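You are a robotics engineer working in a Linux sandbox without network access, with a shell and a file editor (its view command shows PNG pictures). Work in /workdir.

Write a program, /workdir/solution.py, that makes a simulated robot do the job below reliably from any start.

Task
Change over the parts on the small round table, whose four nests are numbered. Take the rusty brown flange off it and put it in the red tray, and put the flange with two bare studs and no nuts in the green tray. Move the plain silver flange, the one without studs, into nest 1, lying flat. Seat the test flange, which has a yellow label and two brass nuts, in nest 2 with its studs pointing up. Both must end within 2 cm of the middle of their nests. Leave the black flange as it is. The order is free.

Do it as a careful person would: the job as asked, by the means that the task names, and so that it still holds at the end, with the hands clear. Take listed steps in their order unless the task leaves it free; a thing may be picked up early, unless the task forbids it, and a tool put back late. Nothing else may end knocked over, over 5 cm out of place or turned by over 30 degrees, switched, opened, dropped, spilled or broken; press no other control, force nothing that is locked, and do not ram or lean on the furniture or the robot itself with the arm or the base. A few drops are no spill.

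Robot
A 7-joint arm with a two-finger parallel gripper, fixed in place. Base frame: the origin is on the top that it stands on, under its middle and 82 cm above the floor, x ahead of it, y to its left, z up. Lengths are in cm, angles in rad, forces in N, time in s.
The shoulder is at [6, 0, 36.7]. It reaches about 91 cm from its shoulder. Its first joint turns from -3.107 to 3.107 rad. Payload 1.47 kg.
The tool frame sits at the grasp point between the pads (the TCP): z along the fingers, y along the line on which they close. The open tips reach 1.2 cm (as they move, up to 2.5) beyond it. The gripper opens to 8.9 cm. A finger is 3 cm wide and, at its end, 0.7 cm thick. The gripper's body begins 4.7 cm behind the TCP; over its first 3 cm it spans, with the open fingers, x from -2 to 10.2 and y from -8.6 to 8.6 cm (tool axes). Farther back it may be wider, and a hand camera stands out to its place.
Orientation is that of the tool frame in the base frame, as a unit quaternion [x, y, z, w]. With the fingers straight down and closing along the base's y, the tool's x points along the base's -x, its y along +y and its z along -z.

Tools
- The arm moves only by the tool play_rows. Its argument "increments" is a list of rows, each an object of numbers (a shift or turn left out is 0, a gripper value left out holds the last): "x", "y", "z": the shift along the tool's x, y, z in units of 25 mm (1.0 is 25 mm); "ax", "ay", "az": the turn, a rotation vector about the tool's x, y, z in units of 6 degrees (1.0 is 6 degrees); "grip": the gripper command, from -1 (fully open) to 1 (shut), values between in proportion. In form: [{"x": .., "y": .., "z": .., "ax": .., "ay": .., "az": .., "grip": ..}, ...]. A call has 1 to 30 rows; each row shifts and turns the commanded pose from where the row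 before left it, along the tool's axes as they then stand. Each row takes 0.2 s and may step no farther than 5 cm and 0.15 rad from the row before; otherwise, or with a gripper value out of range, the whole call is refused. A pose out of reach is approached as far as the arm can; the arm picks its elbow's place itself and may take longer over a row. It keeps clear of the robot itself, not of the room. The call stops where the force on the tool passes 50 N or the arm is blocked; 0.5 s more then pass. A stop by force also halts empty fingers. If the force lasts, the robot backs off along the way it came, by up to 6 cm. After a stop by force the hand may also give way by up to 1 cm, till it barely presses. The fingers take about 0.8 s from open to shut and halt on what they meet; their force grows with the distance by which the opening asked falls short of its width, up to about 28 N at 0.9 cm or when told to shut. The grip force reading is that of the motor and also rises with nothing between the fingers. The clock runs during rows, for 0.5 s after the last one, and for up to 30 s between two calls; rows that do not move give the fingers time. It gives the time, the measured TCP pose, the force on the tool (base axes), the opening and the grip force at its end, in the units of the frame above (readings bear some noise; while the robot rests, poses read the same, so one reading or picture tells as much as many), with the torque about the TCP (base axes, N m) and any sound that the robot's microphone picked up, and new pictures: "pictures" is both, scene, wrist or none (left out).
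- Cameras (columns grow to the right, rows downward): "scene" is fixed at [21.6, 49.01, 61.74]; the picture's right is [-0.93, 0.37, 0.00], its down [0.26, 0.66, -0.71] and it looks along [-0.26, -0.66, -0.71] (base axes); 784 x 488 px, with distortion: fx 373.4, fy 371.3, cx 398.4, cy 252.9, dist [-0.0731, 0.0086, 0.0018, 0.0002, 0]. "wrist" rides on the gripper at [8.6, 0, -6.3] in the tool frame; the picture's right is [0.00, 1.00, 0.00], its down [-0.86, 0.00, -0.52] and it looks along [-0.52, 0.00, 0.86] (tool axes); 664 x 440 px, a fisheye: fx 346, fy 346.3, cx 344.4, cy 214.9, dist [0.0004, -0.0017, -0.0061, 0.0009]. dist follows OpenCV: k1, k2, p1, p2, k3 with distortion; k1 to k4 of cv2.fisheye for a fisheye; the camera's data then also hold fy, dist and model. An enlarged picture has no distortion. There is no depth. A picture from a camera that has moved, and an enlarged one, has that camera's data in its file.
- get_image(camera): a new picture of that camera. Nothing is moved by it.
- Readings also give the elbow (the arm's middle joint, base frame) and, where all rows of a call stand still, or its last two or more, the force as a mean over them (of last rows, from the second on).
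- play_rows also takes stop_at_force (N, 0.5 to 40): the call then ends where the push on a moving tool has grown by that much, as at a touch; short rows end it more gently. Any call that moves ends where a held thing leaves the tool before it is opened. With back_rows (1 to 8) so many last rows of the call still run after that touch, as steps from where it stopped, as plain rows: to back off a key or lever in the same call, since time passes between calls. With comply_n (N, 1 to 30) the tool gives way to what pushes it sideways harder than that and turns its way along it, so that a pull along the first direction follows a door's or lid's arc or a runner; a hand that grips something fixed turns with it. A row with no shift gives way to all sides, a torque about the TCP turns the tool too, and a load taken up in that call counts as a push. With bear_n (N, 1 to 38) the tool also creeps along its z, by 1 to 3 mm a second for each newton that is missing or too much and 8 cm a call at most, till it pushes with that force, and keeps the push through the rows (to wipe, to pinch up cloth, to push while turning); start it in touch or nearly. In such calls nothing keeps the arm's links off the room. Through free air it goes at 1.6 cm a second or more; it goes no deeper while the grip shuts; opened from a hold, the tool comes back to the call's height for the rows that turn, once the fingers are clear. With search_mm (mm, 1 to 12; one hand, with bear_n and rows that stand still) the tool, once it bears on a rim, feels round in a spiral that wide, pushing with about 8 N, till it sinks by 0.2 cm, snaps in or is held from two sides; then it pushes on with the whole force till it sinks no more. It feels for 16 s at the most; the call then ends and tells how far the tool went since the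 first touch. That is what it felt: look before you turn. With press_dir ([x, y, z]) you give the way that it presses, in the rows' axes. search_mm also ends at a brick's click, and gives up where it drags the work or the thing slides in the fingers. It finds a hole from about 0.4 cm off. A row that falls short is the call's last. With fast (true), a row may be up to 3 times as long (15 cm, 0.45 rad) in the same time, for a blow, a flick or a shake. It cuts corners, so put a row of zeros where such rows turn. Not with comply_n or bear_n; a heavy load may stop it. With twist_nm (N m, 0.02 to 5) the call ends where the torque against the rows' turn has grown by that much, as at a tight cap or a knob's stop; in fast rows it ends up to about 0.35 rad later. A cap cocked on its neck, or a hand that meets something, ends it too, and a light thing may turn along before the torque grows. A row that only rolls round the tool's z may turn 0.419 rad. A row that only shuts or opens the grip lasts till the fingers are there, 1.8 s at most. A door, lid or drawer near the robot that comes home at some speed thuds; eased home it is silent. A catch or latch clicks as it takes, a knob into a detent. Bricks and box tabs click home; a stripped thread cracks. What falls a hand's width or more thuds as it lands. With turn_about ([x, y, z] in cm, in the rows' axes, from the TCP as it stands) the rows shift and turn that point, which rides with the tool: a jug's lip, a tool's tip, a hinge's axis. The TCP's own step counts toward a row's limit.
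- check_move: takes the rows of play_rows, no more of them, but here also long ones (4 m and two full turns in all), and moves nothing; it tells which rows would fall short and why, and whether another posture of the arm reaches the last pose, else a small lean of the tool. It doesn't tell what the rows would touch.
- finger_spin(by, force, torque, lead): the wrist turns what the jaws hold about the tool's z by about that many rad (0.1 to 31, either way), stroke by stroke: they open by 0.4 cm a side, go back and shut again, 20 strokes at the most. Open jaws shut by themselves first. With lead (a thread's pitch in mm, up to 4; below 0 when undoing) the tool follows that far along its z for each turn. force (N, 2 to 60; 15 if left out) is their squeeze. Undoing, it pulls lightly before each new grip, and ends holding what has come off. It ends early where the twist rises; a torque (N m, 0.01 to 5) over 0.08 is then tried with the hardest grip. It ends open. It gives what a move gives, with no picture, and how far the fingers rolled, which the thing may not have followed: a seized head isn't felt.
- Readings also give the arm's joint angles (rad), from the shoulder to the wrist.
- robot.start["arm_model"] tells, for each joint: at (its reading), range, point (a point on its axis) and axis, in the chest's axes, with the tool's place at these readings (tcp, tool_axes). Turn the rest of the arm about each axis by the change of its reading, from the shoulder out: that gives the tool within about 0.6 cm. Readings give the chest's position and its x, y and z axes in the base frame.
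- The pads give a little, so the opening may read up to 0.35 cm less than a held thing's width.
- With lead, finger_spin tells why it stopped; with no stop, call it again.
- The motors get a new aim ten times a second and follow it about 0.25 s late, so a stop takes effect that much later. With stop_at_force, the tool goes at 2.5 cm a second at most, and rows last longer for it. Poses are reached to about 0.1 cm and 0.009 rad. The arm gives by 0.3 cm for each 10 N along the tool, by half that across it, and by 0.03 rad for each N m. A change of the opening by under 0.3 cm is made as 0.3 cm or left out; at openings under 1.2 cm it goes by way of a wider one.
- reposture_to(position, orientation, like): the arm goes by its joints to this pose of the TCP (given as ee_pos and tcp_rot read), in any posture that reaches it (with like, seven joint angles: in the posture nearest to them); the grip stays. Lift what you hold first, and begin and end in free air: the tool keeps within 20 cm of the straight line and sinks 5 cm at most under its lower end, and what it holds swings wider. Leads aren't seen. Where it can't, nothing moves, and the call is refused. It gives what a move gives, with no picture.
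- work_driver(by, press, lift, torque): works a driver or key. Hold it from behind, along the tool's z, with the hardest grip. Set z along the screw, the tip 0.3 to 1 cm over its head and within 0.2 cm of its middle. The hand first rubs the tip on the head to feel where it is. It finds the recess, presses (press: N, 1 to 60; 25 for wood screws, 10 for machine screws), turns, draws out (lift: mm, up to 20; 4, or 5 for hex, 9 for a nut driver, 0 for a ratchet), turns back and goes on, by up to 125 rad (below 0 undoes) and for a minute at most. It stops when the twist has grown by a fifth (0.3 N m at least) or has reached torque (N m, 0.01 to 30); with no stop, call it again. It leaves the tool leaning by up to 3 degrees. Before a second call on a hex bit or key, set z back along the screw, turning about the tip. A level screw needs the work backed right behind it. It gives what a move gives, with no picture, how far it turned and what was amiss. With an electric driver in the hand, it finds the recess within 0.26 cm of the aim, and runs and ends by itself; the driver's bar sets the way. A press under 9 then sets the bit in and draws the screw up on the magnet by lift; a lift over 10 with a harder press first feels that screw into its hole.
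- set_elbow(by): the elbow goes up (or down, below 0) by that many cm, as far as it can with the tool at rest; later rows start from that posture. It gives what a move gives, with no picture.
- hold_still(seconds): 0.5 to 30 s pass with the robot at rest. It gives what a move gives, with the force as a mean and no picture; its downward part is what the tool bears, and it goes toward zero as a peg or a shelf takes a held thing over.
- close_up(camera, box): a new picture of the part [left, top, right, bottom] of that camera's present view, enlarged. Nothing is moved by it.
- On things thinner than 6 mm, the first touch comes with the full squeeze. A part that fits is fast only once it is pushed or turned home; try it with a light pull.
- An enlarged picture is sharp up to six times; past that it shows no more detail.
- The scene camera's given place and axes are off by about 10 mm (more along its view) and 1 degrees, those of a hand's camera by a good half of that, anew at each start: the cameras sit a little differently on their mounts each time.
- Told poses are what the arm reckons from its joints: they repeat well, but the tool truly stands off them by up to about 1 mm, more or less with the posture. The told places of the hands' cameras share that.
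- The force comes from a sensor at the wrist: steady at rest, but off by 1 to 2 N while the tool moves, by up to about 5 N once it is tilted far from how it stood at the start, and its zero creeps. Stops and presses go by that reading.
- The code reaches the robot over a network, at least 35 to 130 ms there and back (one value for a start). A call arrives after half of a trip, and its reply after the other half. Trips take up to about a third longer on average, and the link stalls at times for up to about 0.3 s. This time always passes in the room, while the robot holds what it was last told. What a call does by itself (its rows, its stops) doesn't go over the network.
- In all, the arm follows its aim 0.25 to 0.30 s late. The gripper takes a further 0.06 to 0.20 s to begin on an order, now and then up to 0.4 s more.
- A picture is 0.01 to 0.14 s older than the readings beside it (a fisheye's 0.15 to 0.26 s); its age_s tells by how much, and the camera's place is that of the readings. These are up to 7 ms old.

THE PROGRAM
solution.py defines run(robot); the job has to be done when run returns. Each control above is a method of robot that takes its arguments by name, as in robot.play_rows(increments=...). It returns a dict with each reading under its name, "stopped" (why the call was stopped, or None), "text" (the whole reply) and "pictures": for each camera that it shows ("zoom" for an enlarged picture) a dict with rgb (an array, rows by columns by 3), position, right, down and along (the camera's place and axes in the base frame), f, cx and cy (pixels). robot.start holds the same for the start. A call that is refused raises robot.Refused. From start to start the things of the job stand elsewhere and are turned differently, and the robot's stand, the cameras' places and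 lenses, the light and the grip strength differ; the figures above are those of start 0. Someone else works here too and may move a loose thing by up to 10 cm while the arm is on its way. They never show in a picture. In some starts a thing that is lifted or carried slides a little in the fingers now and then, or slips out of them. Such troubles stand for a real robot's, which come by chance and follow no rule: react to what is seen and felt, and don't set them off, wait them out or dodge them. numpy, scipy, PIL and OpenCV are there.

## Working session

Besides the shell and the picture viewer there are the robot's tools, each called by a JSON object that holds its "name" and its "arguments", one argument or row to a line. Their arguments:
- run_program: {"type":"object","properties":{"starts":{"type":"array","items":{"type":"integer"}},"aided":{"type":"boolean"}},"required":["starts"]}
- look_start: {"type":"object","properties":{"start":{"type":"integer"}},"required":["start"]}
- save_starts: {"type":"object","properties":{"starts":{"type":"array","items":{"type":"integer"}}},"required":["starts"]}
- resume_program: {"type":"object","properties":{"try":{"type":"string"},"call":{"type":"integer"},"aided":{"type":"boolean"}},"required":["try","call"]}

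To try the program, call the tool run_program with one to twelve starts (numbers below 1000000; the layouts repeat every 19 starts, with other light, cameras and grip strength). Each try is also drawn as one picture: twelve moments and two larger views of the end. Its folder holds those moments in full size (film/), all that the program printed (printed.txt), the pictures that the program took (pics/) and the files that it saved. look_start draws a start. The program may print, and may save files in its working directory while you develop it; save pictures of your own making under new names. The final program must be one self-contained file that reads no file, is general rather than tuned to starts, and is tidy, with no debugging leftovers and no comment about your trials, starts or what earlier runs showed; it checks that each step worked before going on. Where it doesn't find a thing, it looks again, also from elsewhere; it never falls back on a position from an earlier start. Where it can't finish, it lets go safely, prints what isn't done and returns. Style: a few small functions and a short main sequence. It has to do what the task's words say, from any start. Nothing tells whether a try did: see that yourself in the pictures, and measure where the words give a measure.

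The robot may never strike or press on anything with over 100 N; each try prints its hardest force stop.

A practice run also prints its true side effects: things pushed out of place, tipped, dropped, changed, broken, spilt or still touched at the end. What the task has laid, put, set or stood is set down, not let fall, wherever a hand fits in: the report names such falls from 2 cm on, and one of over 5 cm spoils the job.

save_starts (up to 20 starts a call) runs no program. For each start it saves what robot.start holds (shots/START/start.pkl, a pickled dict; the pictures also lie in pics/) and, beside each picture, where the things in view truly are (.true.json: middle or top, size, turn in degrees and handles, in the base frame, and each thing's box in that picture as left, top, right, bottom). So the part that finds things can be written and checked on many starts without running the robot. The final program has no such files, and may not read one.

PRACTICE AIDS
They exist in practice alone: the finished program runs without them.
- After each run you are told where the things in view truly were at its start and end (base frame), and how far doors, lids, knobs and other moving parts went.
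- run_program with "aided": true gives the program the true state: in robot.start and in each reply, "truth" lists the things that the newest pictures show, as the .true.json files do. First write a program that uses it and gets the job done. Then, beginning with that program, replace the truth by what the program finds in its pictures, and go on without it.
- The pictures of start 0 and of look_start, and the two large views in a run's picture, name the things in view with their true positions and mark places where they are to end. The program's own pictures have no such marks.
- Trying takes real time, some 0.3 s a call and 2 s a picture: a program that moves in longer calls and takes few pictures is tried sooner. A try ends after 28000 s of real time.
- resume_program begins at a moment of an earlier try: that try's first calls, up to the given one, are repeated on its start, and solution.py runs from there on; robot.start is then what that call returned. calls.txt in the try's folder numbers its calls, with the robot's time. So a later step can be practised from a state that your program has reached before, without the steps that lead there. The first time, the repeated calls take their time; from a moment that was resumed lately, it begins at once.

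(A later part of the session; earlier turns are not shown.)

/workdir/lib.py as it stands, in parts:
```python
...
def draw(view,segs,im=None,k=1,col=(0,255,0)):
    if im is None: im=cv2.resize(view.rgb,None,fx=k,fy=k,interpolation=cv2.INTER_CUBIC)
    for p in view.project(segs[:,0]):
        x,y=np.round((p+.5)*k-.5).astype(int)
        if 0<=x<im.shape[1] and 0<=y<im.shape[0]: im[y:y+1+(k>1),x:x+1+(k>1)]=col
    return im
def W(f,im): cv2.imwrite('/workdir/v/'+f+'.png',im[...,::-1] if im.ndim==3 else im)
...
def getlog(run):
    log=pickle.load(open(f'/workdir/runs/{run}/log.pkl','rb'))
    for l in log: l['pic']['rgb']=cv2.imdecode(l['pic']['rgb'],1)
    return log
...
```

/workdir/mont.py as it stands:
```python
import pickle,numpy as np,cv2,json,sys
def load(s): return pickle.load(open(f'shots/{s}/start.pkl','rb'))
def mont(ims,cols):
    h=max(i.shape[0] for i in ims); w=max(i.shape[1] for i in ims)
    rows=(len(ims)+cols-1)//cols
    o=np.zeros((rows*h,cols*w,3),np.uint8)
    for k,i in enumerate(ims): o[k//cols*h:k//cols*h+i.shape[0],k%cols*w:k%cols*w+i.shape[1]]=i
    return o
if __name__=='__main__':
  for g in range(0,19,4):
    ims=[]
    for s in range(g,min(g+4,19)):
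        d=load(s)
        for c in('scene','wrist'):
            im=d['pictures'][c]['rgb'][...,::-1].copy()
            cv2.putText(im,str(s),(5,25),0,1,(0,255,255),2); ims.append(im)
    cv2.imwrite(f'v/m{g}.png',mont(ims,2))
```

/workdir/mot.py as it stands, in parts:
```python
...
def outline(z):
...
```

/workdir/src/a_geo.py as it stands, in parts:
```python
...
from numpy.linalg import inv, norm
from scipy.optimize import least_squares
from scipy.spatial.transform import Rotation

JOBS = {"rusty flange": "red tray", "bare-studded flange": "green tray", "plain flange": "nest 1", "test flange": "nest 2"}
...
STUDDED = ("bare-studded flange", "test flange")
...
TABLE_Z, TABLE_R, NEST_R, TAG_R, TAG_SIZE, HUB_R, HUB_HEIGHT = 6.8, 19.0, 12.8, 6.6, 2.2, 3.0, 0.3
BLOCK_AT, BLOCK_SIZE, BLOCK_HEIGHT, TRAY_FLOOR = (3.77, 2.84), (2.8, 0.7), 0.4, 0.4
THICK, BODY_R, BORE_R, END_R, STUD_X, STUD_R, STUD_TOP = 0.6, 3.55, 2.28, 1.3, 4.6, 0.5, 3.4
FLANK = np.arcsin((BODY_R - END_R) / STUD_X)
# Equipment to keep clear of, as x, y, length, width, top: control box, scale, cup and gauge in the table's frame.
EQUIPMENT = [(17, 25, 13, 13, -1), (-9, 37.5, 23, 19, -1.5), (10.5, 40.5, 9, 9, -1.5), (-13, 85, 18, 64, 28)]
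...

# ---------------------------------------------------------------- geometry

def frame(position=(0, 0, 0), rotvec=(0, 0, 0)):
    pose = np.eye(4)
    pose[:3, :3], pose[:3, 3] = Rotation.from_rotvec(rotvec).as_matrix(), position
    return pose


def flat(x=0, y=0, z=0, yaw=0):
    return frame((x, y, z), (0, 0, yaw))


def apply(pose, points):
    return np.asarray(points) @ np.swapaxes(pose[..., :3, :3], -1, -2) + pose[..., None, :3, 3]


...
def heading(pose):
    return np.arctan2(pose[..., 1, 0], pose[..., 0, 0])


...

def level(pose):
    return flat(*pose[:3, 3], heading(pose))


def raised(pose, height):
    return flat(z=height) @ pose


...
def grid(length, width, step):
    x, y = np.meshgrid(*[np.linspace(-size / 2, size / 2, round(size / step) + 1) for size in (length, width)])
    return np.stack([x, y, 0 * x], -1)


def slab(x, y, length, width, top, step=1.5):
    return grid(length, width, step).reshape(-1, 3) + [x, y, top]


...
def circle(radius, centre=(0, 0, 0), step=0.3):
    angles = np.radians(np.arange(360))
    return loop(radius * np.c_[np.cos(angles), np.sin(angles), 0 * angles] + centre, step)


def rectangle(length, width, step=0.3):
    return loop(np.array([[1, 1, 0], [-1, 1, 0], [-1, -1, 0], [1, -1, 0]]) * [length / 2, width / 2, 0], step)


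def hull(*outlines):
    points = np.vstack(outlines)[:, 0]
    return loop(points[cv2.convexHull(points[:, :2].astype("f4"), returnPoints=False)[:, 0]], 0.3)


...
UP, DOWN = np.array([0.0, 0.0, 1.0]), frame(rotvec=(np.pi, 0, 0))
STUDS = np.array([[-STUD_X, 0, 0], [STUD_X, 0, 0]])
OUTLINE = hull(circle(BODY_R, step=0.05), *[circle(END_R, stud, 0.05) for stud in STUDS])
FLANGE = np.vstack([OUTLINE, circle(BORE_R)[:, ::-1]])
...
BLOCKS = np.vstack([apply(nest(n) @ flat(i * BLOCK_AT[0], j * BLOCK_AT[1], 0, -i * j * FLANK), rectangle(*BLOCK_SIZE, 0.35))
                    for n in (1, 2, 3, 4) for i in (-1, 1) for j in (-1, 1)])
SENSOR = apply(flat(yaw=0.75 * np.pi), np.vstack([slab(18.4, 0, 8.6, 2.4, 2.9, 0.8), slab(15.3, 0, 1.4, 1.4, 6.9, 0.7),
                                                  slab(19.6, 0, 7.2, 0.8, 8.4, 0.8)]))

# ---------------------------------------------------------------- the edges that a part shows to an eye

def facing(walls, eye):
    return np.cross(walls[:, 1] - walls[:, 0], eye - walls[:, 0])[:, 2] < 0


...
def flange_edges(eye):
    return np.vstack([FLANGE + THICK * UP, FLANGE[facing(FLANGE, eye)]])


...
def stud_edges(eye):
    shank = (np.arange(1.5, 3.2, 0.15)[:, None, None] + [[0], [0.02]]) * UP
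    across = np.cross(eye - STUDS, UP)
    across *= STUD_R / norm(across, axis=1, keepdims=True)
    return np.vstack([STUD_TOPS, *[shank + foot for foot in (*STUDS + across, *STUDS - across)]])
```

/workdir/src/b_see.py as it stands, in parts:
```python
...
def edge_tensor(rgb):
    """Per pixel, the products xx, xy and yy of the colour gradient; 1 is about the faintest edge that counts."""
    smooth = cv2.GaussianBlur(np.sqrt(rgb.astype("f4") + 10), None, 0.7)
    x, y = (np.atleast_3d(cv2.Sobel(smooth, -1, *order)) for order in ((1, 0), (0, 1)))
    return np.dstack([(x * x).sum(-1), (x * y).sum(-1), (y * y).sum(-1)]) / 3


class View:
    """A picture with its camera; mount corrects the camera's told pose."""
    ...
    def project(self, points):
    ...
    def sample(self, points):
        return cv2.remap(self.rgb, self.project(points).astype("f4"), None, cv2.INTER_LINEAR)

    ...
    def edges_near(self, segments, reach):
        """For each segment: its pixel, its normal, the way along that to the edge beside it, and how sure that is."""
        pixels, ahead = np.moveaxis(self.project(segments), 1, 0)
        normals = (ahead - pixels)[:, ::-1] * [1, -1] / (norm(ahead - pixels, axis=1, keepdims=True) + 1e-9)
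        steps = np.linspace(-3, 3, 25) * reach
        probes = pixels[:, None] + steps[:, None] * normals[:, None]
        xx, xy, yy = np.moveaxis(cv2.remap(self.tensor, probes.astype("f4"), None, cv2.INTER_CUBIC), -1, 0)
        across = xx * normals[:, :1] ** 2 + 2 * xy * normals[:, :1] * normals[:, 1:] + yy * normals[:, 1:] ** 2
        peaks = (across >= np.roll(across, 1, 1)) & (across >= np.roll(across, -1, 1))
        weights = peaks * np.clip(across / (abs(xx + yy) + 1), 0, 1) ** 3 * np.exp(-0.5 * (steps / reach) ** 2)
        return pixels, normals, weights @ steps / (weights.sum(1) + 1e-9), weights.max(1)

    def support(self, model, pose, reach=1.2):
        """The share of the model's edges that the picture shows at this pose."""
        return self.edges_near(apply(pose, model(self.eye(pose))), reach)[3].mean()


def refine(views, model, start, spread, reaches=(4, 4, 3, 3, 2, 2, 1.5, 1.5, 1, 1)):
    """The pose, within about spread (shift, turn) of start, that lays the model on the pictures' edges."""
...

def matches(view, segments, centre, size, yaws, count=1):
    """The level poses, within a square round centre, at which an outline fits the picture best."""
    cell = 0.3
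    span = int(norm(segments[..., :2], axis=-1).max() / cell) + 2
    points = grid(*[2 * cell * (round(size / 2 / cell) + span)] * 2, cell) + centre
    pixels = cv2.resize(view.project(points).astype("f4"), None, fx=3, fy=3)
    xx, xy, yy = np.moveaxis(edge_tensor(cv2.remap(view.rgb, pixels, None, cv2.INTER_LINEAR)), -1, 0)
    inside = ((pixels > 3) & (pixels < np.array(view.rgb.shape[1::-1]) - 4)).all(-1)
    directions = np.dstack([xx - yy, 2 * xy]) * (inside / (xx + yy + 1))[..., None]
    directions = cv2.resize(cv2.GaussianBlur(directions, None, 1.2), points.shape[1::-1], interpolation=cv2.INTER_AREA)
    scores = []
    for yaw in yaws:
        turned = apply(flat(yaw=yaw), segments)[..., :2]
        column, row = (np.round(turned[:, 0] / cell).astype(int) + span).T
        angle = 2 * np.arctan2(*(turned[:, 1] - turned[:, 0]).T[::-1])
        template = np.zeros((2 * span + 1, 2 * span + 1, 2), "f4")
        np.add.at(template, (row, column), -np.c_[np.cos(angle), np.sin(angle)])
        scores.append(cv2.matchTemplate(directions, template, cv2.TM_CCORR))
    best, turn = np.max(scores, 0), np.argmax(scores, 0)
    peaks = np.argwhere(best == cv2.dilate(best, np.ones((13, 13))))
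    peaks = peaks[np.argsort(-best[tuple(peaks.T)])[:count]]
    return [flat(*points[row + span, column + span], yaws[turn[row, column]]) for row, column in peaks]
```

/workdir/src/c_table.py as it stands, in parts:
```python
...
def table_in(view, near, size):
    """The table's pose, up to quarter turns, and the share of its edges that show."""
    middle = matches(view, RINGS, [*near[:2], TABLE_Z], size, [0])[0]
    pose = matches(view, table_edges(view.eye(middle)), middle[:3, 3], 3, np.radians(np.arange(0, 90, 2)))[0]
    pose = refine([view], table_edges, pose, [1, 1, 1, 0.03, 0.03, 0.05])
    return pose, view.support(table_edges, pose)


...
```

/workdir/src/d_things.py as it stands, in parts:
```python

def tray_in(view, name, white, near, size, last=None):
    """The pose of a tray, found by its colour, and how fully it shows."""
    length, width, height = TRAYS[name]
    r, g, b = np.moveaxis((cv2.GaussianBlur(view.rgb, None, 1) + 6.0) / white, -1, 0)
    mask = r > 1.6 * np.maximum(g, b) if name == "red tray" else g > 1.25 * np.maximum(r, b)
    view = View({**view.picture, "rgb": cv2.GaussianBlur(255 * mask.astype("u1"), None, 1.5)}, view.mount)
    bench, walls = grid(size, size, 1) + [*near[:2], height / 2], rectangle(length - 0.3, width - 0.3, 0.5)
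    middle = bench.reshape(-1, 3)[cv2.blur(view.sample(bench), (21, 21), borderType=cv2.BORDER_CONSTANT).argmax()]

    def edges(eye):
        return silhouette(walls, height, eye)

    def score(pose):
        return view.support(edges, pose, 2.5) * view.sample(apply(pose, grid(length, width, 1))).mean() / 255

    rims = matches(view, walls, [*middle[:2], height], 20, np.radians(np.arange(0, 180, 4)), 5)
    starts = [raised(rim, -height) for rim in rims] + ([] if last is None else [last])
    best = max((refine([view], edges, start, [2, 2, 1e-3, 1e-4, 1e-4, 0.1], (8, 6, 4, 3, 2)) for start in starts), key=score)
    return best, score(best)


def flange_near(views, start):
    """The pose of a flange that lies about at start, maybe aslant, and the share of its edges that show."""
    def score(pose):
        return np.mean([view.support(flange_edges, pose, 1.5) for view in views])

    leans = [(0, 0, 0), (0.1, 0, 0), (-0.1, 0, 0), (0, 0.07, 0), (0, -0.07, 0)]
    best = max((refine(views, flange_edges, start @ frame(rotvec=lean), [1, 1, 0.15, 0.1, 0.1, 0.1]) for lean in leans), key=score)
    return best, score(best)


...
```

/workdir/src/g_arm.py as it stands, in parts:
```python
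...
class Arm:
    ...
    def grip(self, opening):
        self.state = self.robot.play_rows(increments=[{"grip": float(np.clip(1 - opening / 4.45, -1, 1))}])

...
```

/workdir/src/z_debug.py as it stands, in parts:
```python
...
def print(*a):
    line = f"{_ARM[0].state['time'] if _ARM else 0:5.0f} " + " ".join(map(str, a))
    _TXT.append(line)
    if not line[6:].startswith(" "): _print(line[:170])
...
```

View /workdir/v/a.png

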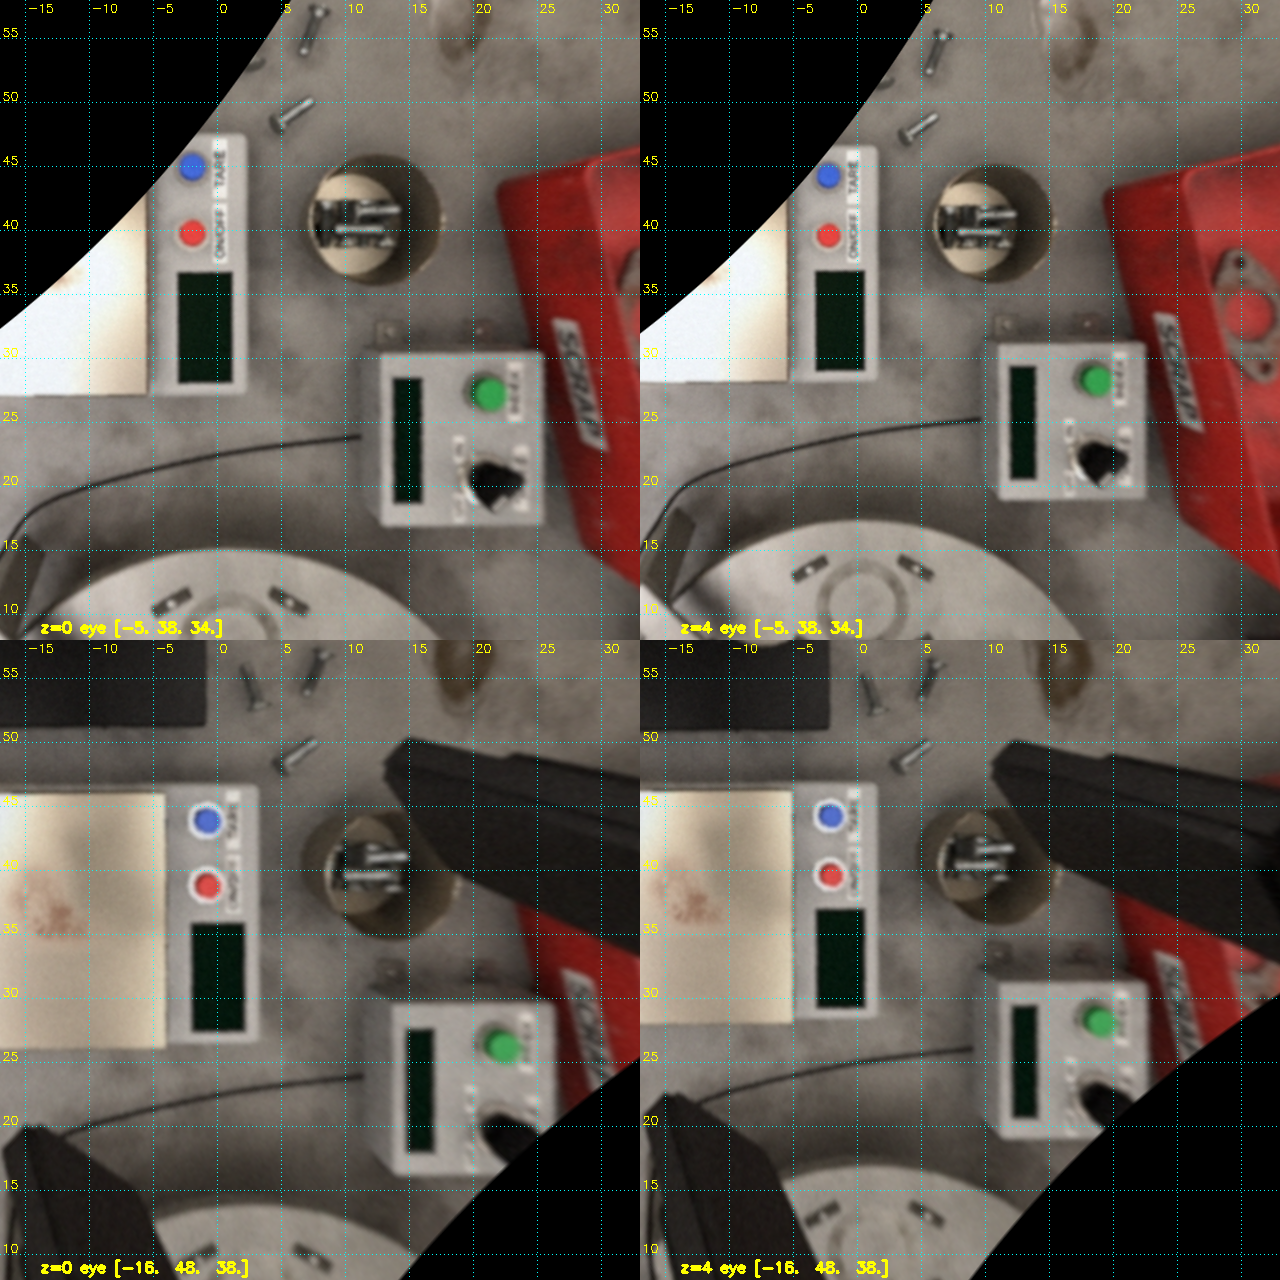

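```bash
cd /workdir && cp -r src src_v1 && python - <<'E'
import re
p='src/a_geo.py';s=open(p).read()
s=s.replace('''from scipy.optimize import least_squares
''','''from scipy.optimize import least_squares
from scipy.spatial import KDTree
''')
a=s.index('# Equipment to keep clear of');b=s.index('# ---------------------------------------------------------------- geometry')
s=s[:a]+'''# Boxes are x, y, length, width and top. These stand in the table's frame, their tops counted from the bench.
BENCH, GREY_TRAY, CUP, CUP_R = (15, 0, 64, 92, 0), (-8.5, -36.5, 19, 26, 4), (10.5, 40.5, 5), 4.5
CONTROL_BOX = [(16.7, 25, 11.6, 12.2, 4.1), (18.4, 22.3, 3.8, 3.8, 6), (18.4, 28.4, 2.6, 2.6, 5.2)]
SCALE = [(-9.2, 37.5, 22.5, 19, 3.7), (-12.7, 37.5, 15, 18.5, 4.9), (-2, 42, 2.4, 7, 4.7)]
EQUIPMENT = [*CONTROL_BOX, *SCALE, (-13, 83, 22, 64, 35)]

# The robot. A finger widens in steps: half its width, its thickness and how far behind the tip that begins.
SHOULDER, UPPER_ARM, FOREARM, WRIST_OFFSET, TOOL_LENGTH = np.array([6.0, 0.0, 36.7]), 29.77, 35.12, 7.6, 24.7
BASE_PLATE, POLE, CAMERA = (0, 4.25, 27, 33.5, 10), (-10.2, 16.9, 70), np.array([8.6, 0, -6.3])
PAD, SLACK, SQUEEZE = 1.5, 1.1, 1.3
FINGER = [(PAD, 0.75, 0), (PAD, 1.3, 0.8), (2, 2.7, 4), (2.6, 4.4, 5.7)]
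PALM = [[-2.6, 2.6, -5.5, 5.5, -4.7], [0, 10.8, -1.9, 1.9, -5], [-4, 4, -6.5, 6.5, -7.7], [-6.7, 0, -1.9, 1.9, -7.6],
        [-5, 5, -6.5, 6.5, -13]]


class Trouble(Exception):
    """A step did not work out."""


class DeadEnd(Trouble):
    """A step that is not worth trying again at once."""


'''+s[b:]
s=s.replace('''def level(pose):
    return flat(*pose[:3, 3], heading(pose))
''','''def slant(pose):
    return np.arccos(np.clip(abs(pose[..., 2, 2]), 0, 1))


def unit(vector):
    return vector / (norm(vector, axis=-1, keepdims=True) + 1e-9)
''')
s=s.replace('''def hull(*outlines):''','''def wall(outline, centre):
    """Points on an upright wall, whose top is the outline round centre."""
    return np.vstack([outline[:, 0] + centre - depth * UP for depth in np.arange(0, centre[2], 2)])


def hull(*outlines):''')
a=s.index('SENSOR = ');b=s.index('# ---------------------------------------------------------------- the edges')
s=s[:a]+'''PLATE = np.vstack([FLANGE[:, 0], FLANGE[:, 0] + THICK * UP])
SHANKS = np.vstack([circle(STUD_R, stud + z * UP, 0.4)[:, 0] for stud in STUDS for z in (1, 1.8, 2.6, STUD_TOP)])
BULK = np.vstack([OUTLINE[::5, 0], STUDS + STUD_TOP * UP])
SENSOR = apply(flat(z=TABLE_Z, yaw=0.75 * np.pi),
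               np.vstack([slab(18.4, 0, 8.6, 2.4, 2.9, 0.8), slab(15.3, 0, 1.4, 1.4, 6.9, 0.7), slab(19.6, 0, 7.2, 0.8, 8.4, 0.8)]))
FIXTURES = np.vstack([SENSOR, *[circle(r, TABLE_Z * UP, 1)[:, 0] for r in (TABLE_R, 17, 14, 11, 8, 5)],
                      circle(TABLE_R, (TABLE_Z - 1.3) * UP, 1)[:, 0], circle(HUB_R, (TABLE_Z + HUB_HEIGHT) * UP, 1)[:, 0],
                      BLOCKS[:, 0] + (TABLE_Z + BLOCK_HEIGHT) * UP, wall(circle(CUP_R, step=0.8), CUP),
                      wall(rectangle(*GREY_TRAY[2:4], 0.8), [*GREY_TRAY[:2], GREY_TRAY[4]]),
                      *[slab(*box, 1.3 if box[2] < 12 else 2.5) for box in EQUIPMENT]]) - TABLE_Z * UP


def body(name):
    return np.vstack([PLATE, SHANKS]) if name in STUDDED else PLATE


def tip(opening):
    """How far the fingertips reach beyond the TCP."""
    return np.sqrt(5.5 ** 2 - (opening / 2 - 0.9) ** 2) - 2.95


def hand(width=2 * BODY_R, hold=None):
    """The hand round something of this width and the flange in it, as boxes in the tool frame: x range, y range, z reach."""
    fingers = [[-half, half, *sorted([side * width / 2, side * ((width + SLACK) / 2 + thickness)]), tip(width) - back]
               for side in (-1, 1) for half, thickness, back in FINGER]
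    load = [] if hold is None else [[x - 0.5, x + 0.5, y - 0.5, y + 0.5, z] for x, y, z in apply(hold, BULK)]
    return np.array(fingers + PALM + load)


'''+s[b:]
s=s.replace('''    return np.vstack([FLANGE + THICK * UP, FLANGE[facing(FLANGE, eye)]])''','''    near, far = (THICK, 0) if eye[2] > 0 else (0, THICK)
    return np.vstack([FLANGE + near * UP, FLANGE[facing(FLANGE, eye)] + far * UP])''')
s=s.replace('''    across = np.cross(eye - STUDS, UP)
    across *= STUD_R / norm(across, axis=1, keepdims=True)
''','''    across = STUD_R * unit(np.cross(eye - STUDS, UP))
''')
open(p,'w').write(s)

p='src/b_see.py';s=open(p).read()
s=s.replace("normals = (ahead - pixels)[:, ::-1] * [1, -1] / (norm(ahead - pixels, axis=1, keepdims=True) + 1e-9)","normals = unit(ahead - pixels)[:, ::-1] * [1, -1]")
a=s.index('def matches(')
s=s[:a]+'''def edge_directions(view, points):
    """For a grid of points, how surely an edge runs there and which way, as the cosine and sine of twice its angle."""
    pixels = cv2.resize(view.project(points).astype("f4"), None, fx=3, fy=3)
    xx, xy, yy = np.moveaxis(edge_tensor(cv2.remap(view.rgb, pixels, None, cv2.INTER_LINEAR)), -1, 0)
    inside = ((pixels > 3) & (pixels < np.array(view.rgb.shape[1::-1]) - 4)).all(-1)
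    directions = np.dstack([yy - xx, -2 * xy]) * (inside / (xx + yy + 1))[..., None]
    return cv2.resize(cv2.GaussianBlur(directions, None, 1.2), points.shape[1::-1], interpolation=cv2.INTER_AREA)


def matches(view, segments, centre, size, turns, count=1, cell=0.3):
    """The poses within a square round centre, each one of the turns, at which an outline fits the picture best."""
    eye, shapes = view.pose[:3, 3] - centre, apply(turns[:, None], segments)
    shapes = (eye + (shapes - eye) * eye[2] / (eye[2] - shapes[..., 2:]))[..., :2]
    span = int(abs(shapes).max() / cell) + 2
    points = grid(*[2 * cell * (round(size / 2 / cell) + span)] * 2, cell) + centre
    directions, best, choice = edge_directions(view, points), -np.inf, 0
    for i, shape in enumerate(shapes):
        column, row = (np.round(shape[:, 0] / cell).astype(int) + span).T
        angle = 2 * np.arctan2(*(shape[:, 1] - shape[:, 0]).T[::-1])
        template = np.zeros((2 * span + 1, 2 * span + 1, 2), "f4")
        np.add.at(template, (row, column), np.c_[np.cos(angle), np.sin(angle)])
        score = cv2.matchTemplate(directions, template, cv2.TM_CCORR)
        best, choice = np.maximum(score, best), np.where(score > best, i, choice)
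    peaks = np.argwhere(best == cv2.dilate(best, np.ones((13, 13))))
    peaks = peaks[np.argsort(-best[tuple(peaks.T)])[:count]]
    return [frame(points[row + span, column + span]) @ turns[choice[row, column]] for row, column in peaks]


def yaws(span, step):
    return np.array([flat(yaw=yaw) for yaw in np.radians(np.arange(0, span, step))])
'''
open(p,'w').write(s)

p='src/c_table.py';s=open(p).read()
s=s.replace("size, [0])[0]","size, yaws(1, 1))[0]").replace("np.radians(np.arange(0, 90, 2))","yaws(90, 2)")
open(p,'w').write(s)

p='src/d_things.py';s=open(p).read()
s=s.replace("np.radians(np.arange(0, 180, 4))","yaws(180, 4)").replace("def tray_in(view, name, white, near, size, last=None):","def tray_in(view, name, white, near, size):")
s=s.replace("    starts = [raised(rim, -height) for rim in rims] + ([] if last is None else [last])\n","")
s=s.replace("best = max((refine([view], edges, start, [2, 2, 1e-3, 1e-4, 1e-4, 0.1], (8, 6, 4, 3, 2)) for start in starts), key=score)","best = max((refine([view], edges, raised(rim, -height), [2, 2, 1e-3, 1e-4, 1e-4, 0.1], (8, 6, 4, 3, 2)) for rim in rims), key=score)")
a=s.index('def flange_near(')
s=s[:a]+'''def flange_score(views, pose):
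    """The share of a flange's edges that show at this pose, in the two best views."""
    return np.mean(sorted(view.support(flange_edges, pose, 1.5) for view in views)[-2:])


def flange_near(views, start):
    """The pose of a flange that lies about at start."""
    leans = [(0, 0, 0), (0.1, 0, 0), (-0.1, 0, 0), (0, 0.07, 0), (0, -0.07, 0)]
    return max((refine(views, flange_edges, start @ frame(rotvec=lean), [1, 1, 0.15, 0.1, 0.1, 0.1]) for lean in leans),
               key=lambda pose: flange_score(views, pose))


def slanted_flanges(view, centre, size):
    """Poses at which the picture may show a flange that lies any way up, about at the height of centre."""
    eye = view.pose[:3, 3]
    towards = frame(rotvec=Rotation.align_vectors([eye - centre], [UP])[0].as_rotvec())
    turns = np.vstack([towards @ side @ frame(rotvec=(0, lean, 0)) @ inv(side) @ yaws(180, 8)
                       for lean, step in ((0, 180), (0.5, 30), (0.75, 20), (0.95, 15), (1.12, 12)) for side in yaws(180, step)])
    for top in matches(view, FLANGE, centre, size, turns, 3, 0.4):
        sight = unit(eye - top[:3, 3])
        turn = Rotation.align_vectors([sight], [eye - centre])[0] * Rotation.from_matrix(top[:3, :3])
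        mirrored = Rotation.from_rotvec(np.pi * sight) * turn * Rotation.from_rotvec(np.pi * UP)
        for rotation in (turn, mirrored):
            start = frame(top[:3, 3], rotation.as_rotvec()) @ flat(z=-THICK)
            yield refine([view], flange_edges, start, [2, 2, 2, 0.2, 0.2, 0.2], (6, 5, 4, 3, 3, 2, 2))


def looks_of(view, flange, white):
    """How yellow, how rusty and how dark a flange looks, and how much more like one with studs than one with holes."""
    def tints(points):
        return np.log((view.sample(apply(flange, points[None, :, 0] + THICK * UP))[0] + 8.0) / (white + 8)).T

    r, g, b = tints(np.vstack([circle(2.9, step=0.1), *[circle(0.9, stud, 0.1) for stud in STUDS]]))
    return (np.mean((g - b > 0.25) & (g - b > r - g)), np.percentile(r - g, 75), np.median(tints(circle(1.3))[1]) - np.median(g),
            view.support(stud_edges, flange, 2) - 0.5 * view.support(hole_edges, flange))


def name_of(views, flange, white):
    """Tells the flanges apart by their looks; None if in doubt."""
    views = sorted(views, key=lambda view: flange_score([view], flange))[-2:]
    yellow, rust, darkness, studs = np.mean([looks_of(view, flange, white) for view in views], 0)
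    if yellow > 0.07:
        return "test flange"
    if rust > 0.125:
        return "rusty flange"
    if studs > 0.25:
        return "bare-studded flange"
    if darkness > 0.5:
        return "black flange"
    return "plain flange" if studs < -0.1 and darkness < 0.2 else None


def held_flange(view, tool, hold):
    """The pose of the flange between the fingers, where it may have slid or swung round the line of the grip."""
    pads, best = tool @ frame((0, 0, hold[2, 3])), (None, 0)
    for swing, turn in itertools.product((0, 0.2, -0.2, 0.45, -0.45, 0.8, -0.8, 1.3, -1.3), (0, 0.2, -0.2)):
        start = pads @ frame(rotvec=(0, swing, 0)) @ inv(pads) @ tool @ hold @ flat(yaw=turn)
        pose = refine([view], flange_edges, start, [0.7, 0.3, 0.3, 0.05, 0.15, 0.15], (12, 8, 6, 4, 3, 2, 1.5, 1.5))
        best = max(best, (pose, view.support(flange_edges, pose, 2)), key=lambda fit: fit[1])
        if best[1] > 0.55:
            break
    return best
'''
open(p,'w').write(s)
E
cat > t13.py <<'E'
import glob,time,pickle
for f in sorted(glob.glob('/workdir/src/[a-d]_*.py')): exec(compile(open(f).read(),f,'exec'))
src=open('lib.py').read().split('\n',2)[2];exec(src)
log=getlog('007_start0')
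views=[View(log[i]['pic'],log[-1]['mount']) for i in (49,50,51)]
print([t for t in log[50]['truth'] if 'test' in t['name']])
res=[]
for k,v in enumerate(views):
    for z in (1.5,4.5,7.5):
        t=time.time();c=list(slanted_flanges(v,np.array([35.8,21,z]),30));dt=time.time()-t
        for p in c:
            s1=flange_score([v],p)
            if s1>.35:
                q=refine(views,flange_edges,p,[2,2,2,.2,.2,.2],(12,8,6,4,3,2,1.5,1.5));res.append((flange_score(views,q),q))
                print(k,z,round(dt,1),round(s1,2),p[:3,3],np.degrees(slant(p)).round(),'->',round(res[-1][0],2),q[:3,3],np.degrees(slant(q)).round())
q=max(res,key=lambda r:r[0])[1]
W('a',mont([draw(v,apply(q,flange_edges(v.eye(q)))) for v in views],2))
print([np.round(looks_of(v,q,np.array([150,140,130])),2) for v in views])
E
python t13.py
```

```text
[{'name': 'studded test flange', 'centre': [37.7, 18.4, 1.6], 'size': [11.8, 7.1, 3.4], 'yaw': -119.0, 'tilt': 138, 'foot_top_z': [-2.1, 5.2]}]
0 1.5 1.2 0.39 [36.71 18.38  1.43] 42.0 -> 0.57 [37.07 18.65  2.42] 43.0
0 4.5 1.2 0.44 [37.25 18.97  2.73] 45.0 -> 0.57 [37.08 18.67  2.45] 43.0
1 1.5 1.1 0.63 [20.04 24.35 -0.67] 59.0 -> 0.43 [20.13 24.51 -0.46] 61.0
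1 1.5 1.1 0.74 [20.48 24.62 -0.11] 7.0 -> 0.74 [20.75 24.78  0.36] 1.0
1 1.5 1.1 0.58 [37.11 17.89  1.18] 30.0 -> 0.57 [37.08 18.63  2.39] 42.0
1 1.5 1.1 0.58 [37.11 17.89  1.18] 30.0 -> 0.57 [37.08 18.63  2.39] 42.0
1 4.5 1.2 0.61 [36.93 18.91  2.88] 38.0 -> 0.38 [36.97 18.95  2.79] 42.0
1 4.5 1.2 0.67 [37.1  18.37  2.  ] 38.0 -> 0.57 [37.08 18.65  2.42] 43.0
1 4.5 1.2 0.43 [20.81 24.81  0.44] 66.0 -> 0.29 [20.69 24.83  0.4 ] 69.0
1 7.5 1.2 0.37 [36.75 20.77  5.53] 50.0 -> 0.28 [36.71 20.44  5.67] 46.0
2 1.5 1.2 0.75 [20.35 24.89 -0.07] 3.0 -> 0.74 [20.75 24.78  0.35] 1.0
2 1.5 1.2 0.52 [19.52 25.09 -0.35] 88.0 -> 0.37 [19.76 24.95 -0.1 ] 86.0
2 1.5 1.2 0.41 [36.63 18.96  1.2 ] 42.0 -> 0.58 [37.08 18.67  2.44] 43.0
2 4.5 1.2 0.71 [21.53 24.52  1.07] 4.0 -> 0.74 [20.75 24.78  0.36] 1.0
2 4.5 1.2 0.47 [21.38 24.54  1.53] 85.0 -> 0.33 [21.65 24.35  1.74] 84.0
2 7.5 1.3 0.5 [24.16 23.81  3.55] 10.0 -> 0.46 [22.41 24.31  1.93] 8.0
[array([ 0.  , -0.05, -1.32,  0.51]), array([ 0.  , -0.04, -0.26,  0.5 ]), array([ 0.  , -0.05, -0.44,  0.4 ])]
```

```bash
cd /workdir && cat >> t13.py <<'E'
flip=q@frame((0,0,THICK),(np.pi,0,0))
ims=[]
for v in views:
    c=v.project(q[None,:3,3])[0].astype(int)
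    for p,col in ((q,(255,0,0)),(flip,(0,255,255))):
        im=draw(v,apply(q,flange_edges(v.eye(q))),k=3)
        im=draw(v,apply(p,stud_edges(v.eye(p))),im,3,col)
        print(v.support(stud_edges,p,2),v.support(stud_edges,p,1.2),v.support(hole_edges,p))
        ims.append(im[max(c[1]*3-260,0):,max(c[0]*3-220,0):][:520,:440])
W('a',mont(ims,3))
E
python t13.py | tail -6
```

```text
0.5418553782417921 0.4425554991983755 0.07275968502876413
0.08115180028731804 0.06630138374795815 0.1504016532424195
0.5755413230687081 0.46385642429830765 0.14994192198570774
0.109470413458777 0.06467169536405258 0.04775743195046053
0.5092869085174611 0.39431001005044247 0.21717619615853032
0.07649537761337544 0.054844250090423756 0.08664045989703545
```

View /workdir/v/a.png

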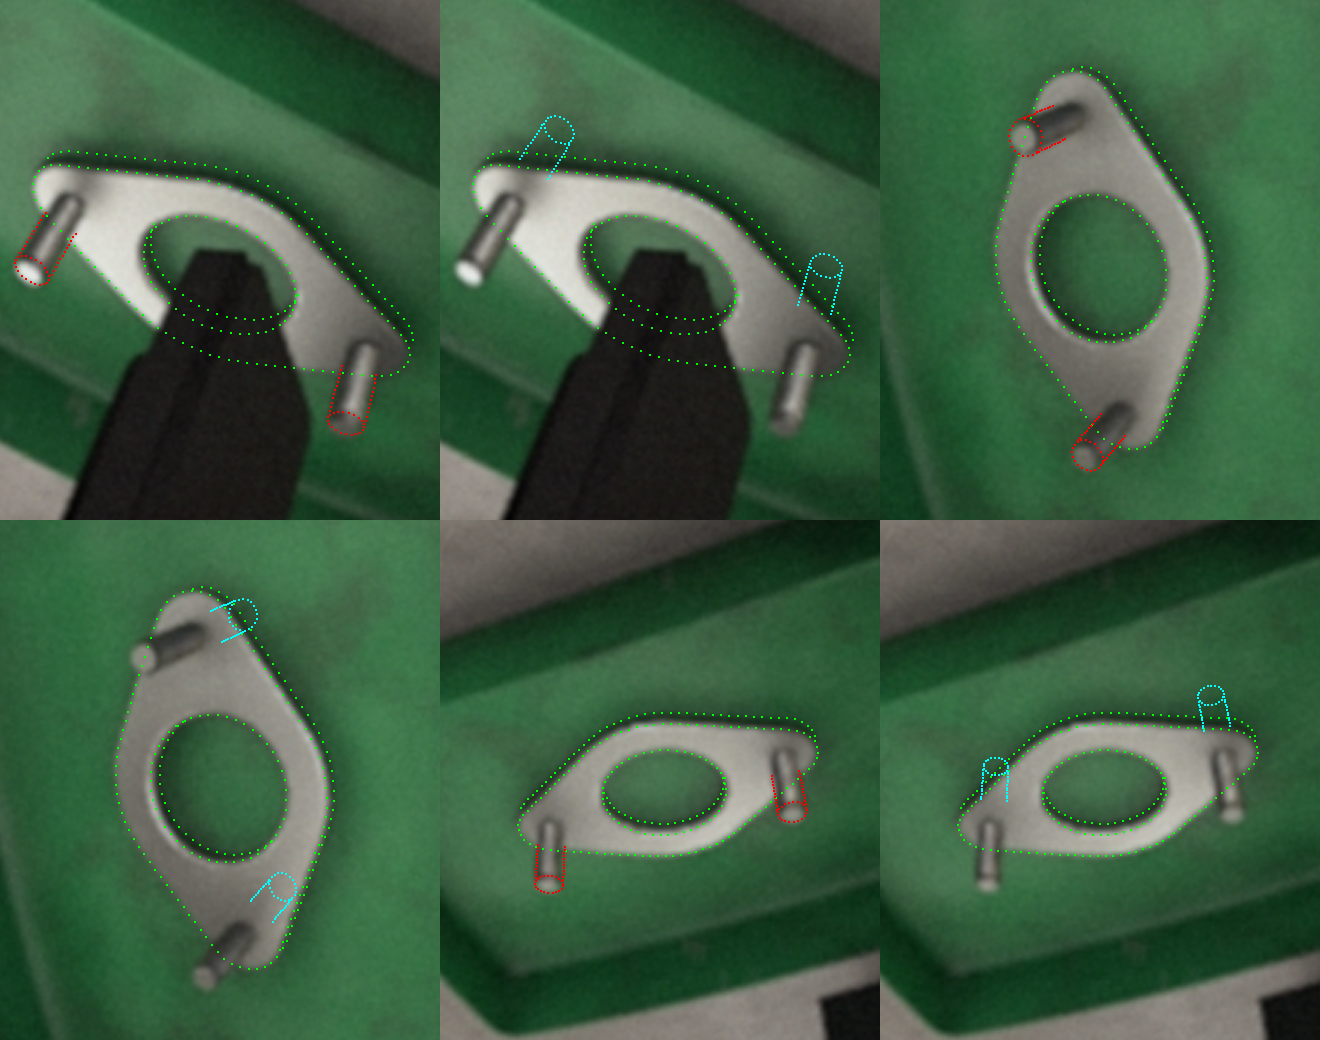

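```bash
cd /workdir && sed -i 's/= 0.6, 3.55, 2.28, 1.3, 4.6, 0.5, 3.4/= 0.6, 3.55, 2.28, 1.3, 4.6, 0.4, 3.4/' src/a_geo.py && sed -i 's/^q=max(res,key=lambda r:r\[0\])\[1\]/q=max([r for r in res if r[1][0,3]>30],key=lambda r:r[0])[1]/' t13.py && python t13.py | tail -7
```

```text
[array([ 0.  , -0.08,  0.  ,  0.03]), array([ 0.  , -0.04, -0.74,  0.11]), array([ 0.  , -0.03, -0.09,  0.05])]
0.043770637206171206 0.032520317366409195 0.035000476505225926
0.20366560350378476 0.12620052964125206 0.003908979726191683
0.1082368780973517 0.07170832009570444 0.004576580108595151
0.13916140962295778 0.09016474794272299 0.018529057824980943
0.05405153123096542 0.028888415377348254 0.005909190266351103
0.18090212348157725 0.12184995582493054 0.004563617212063529
```

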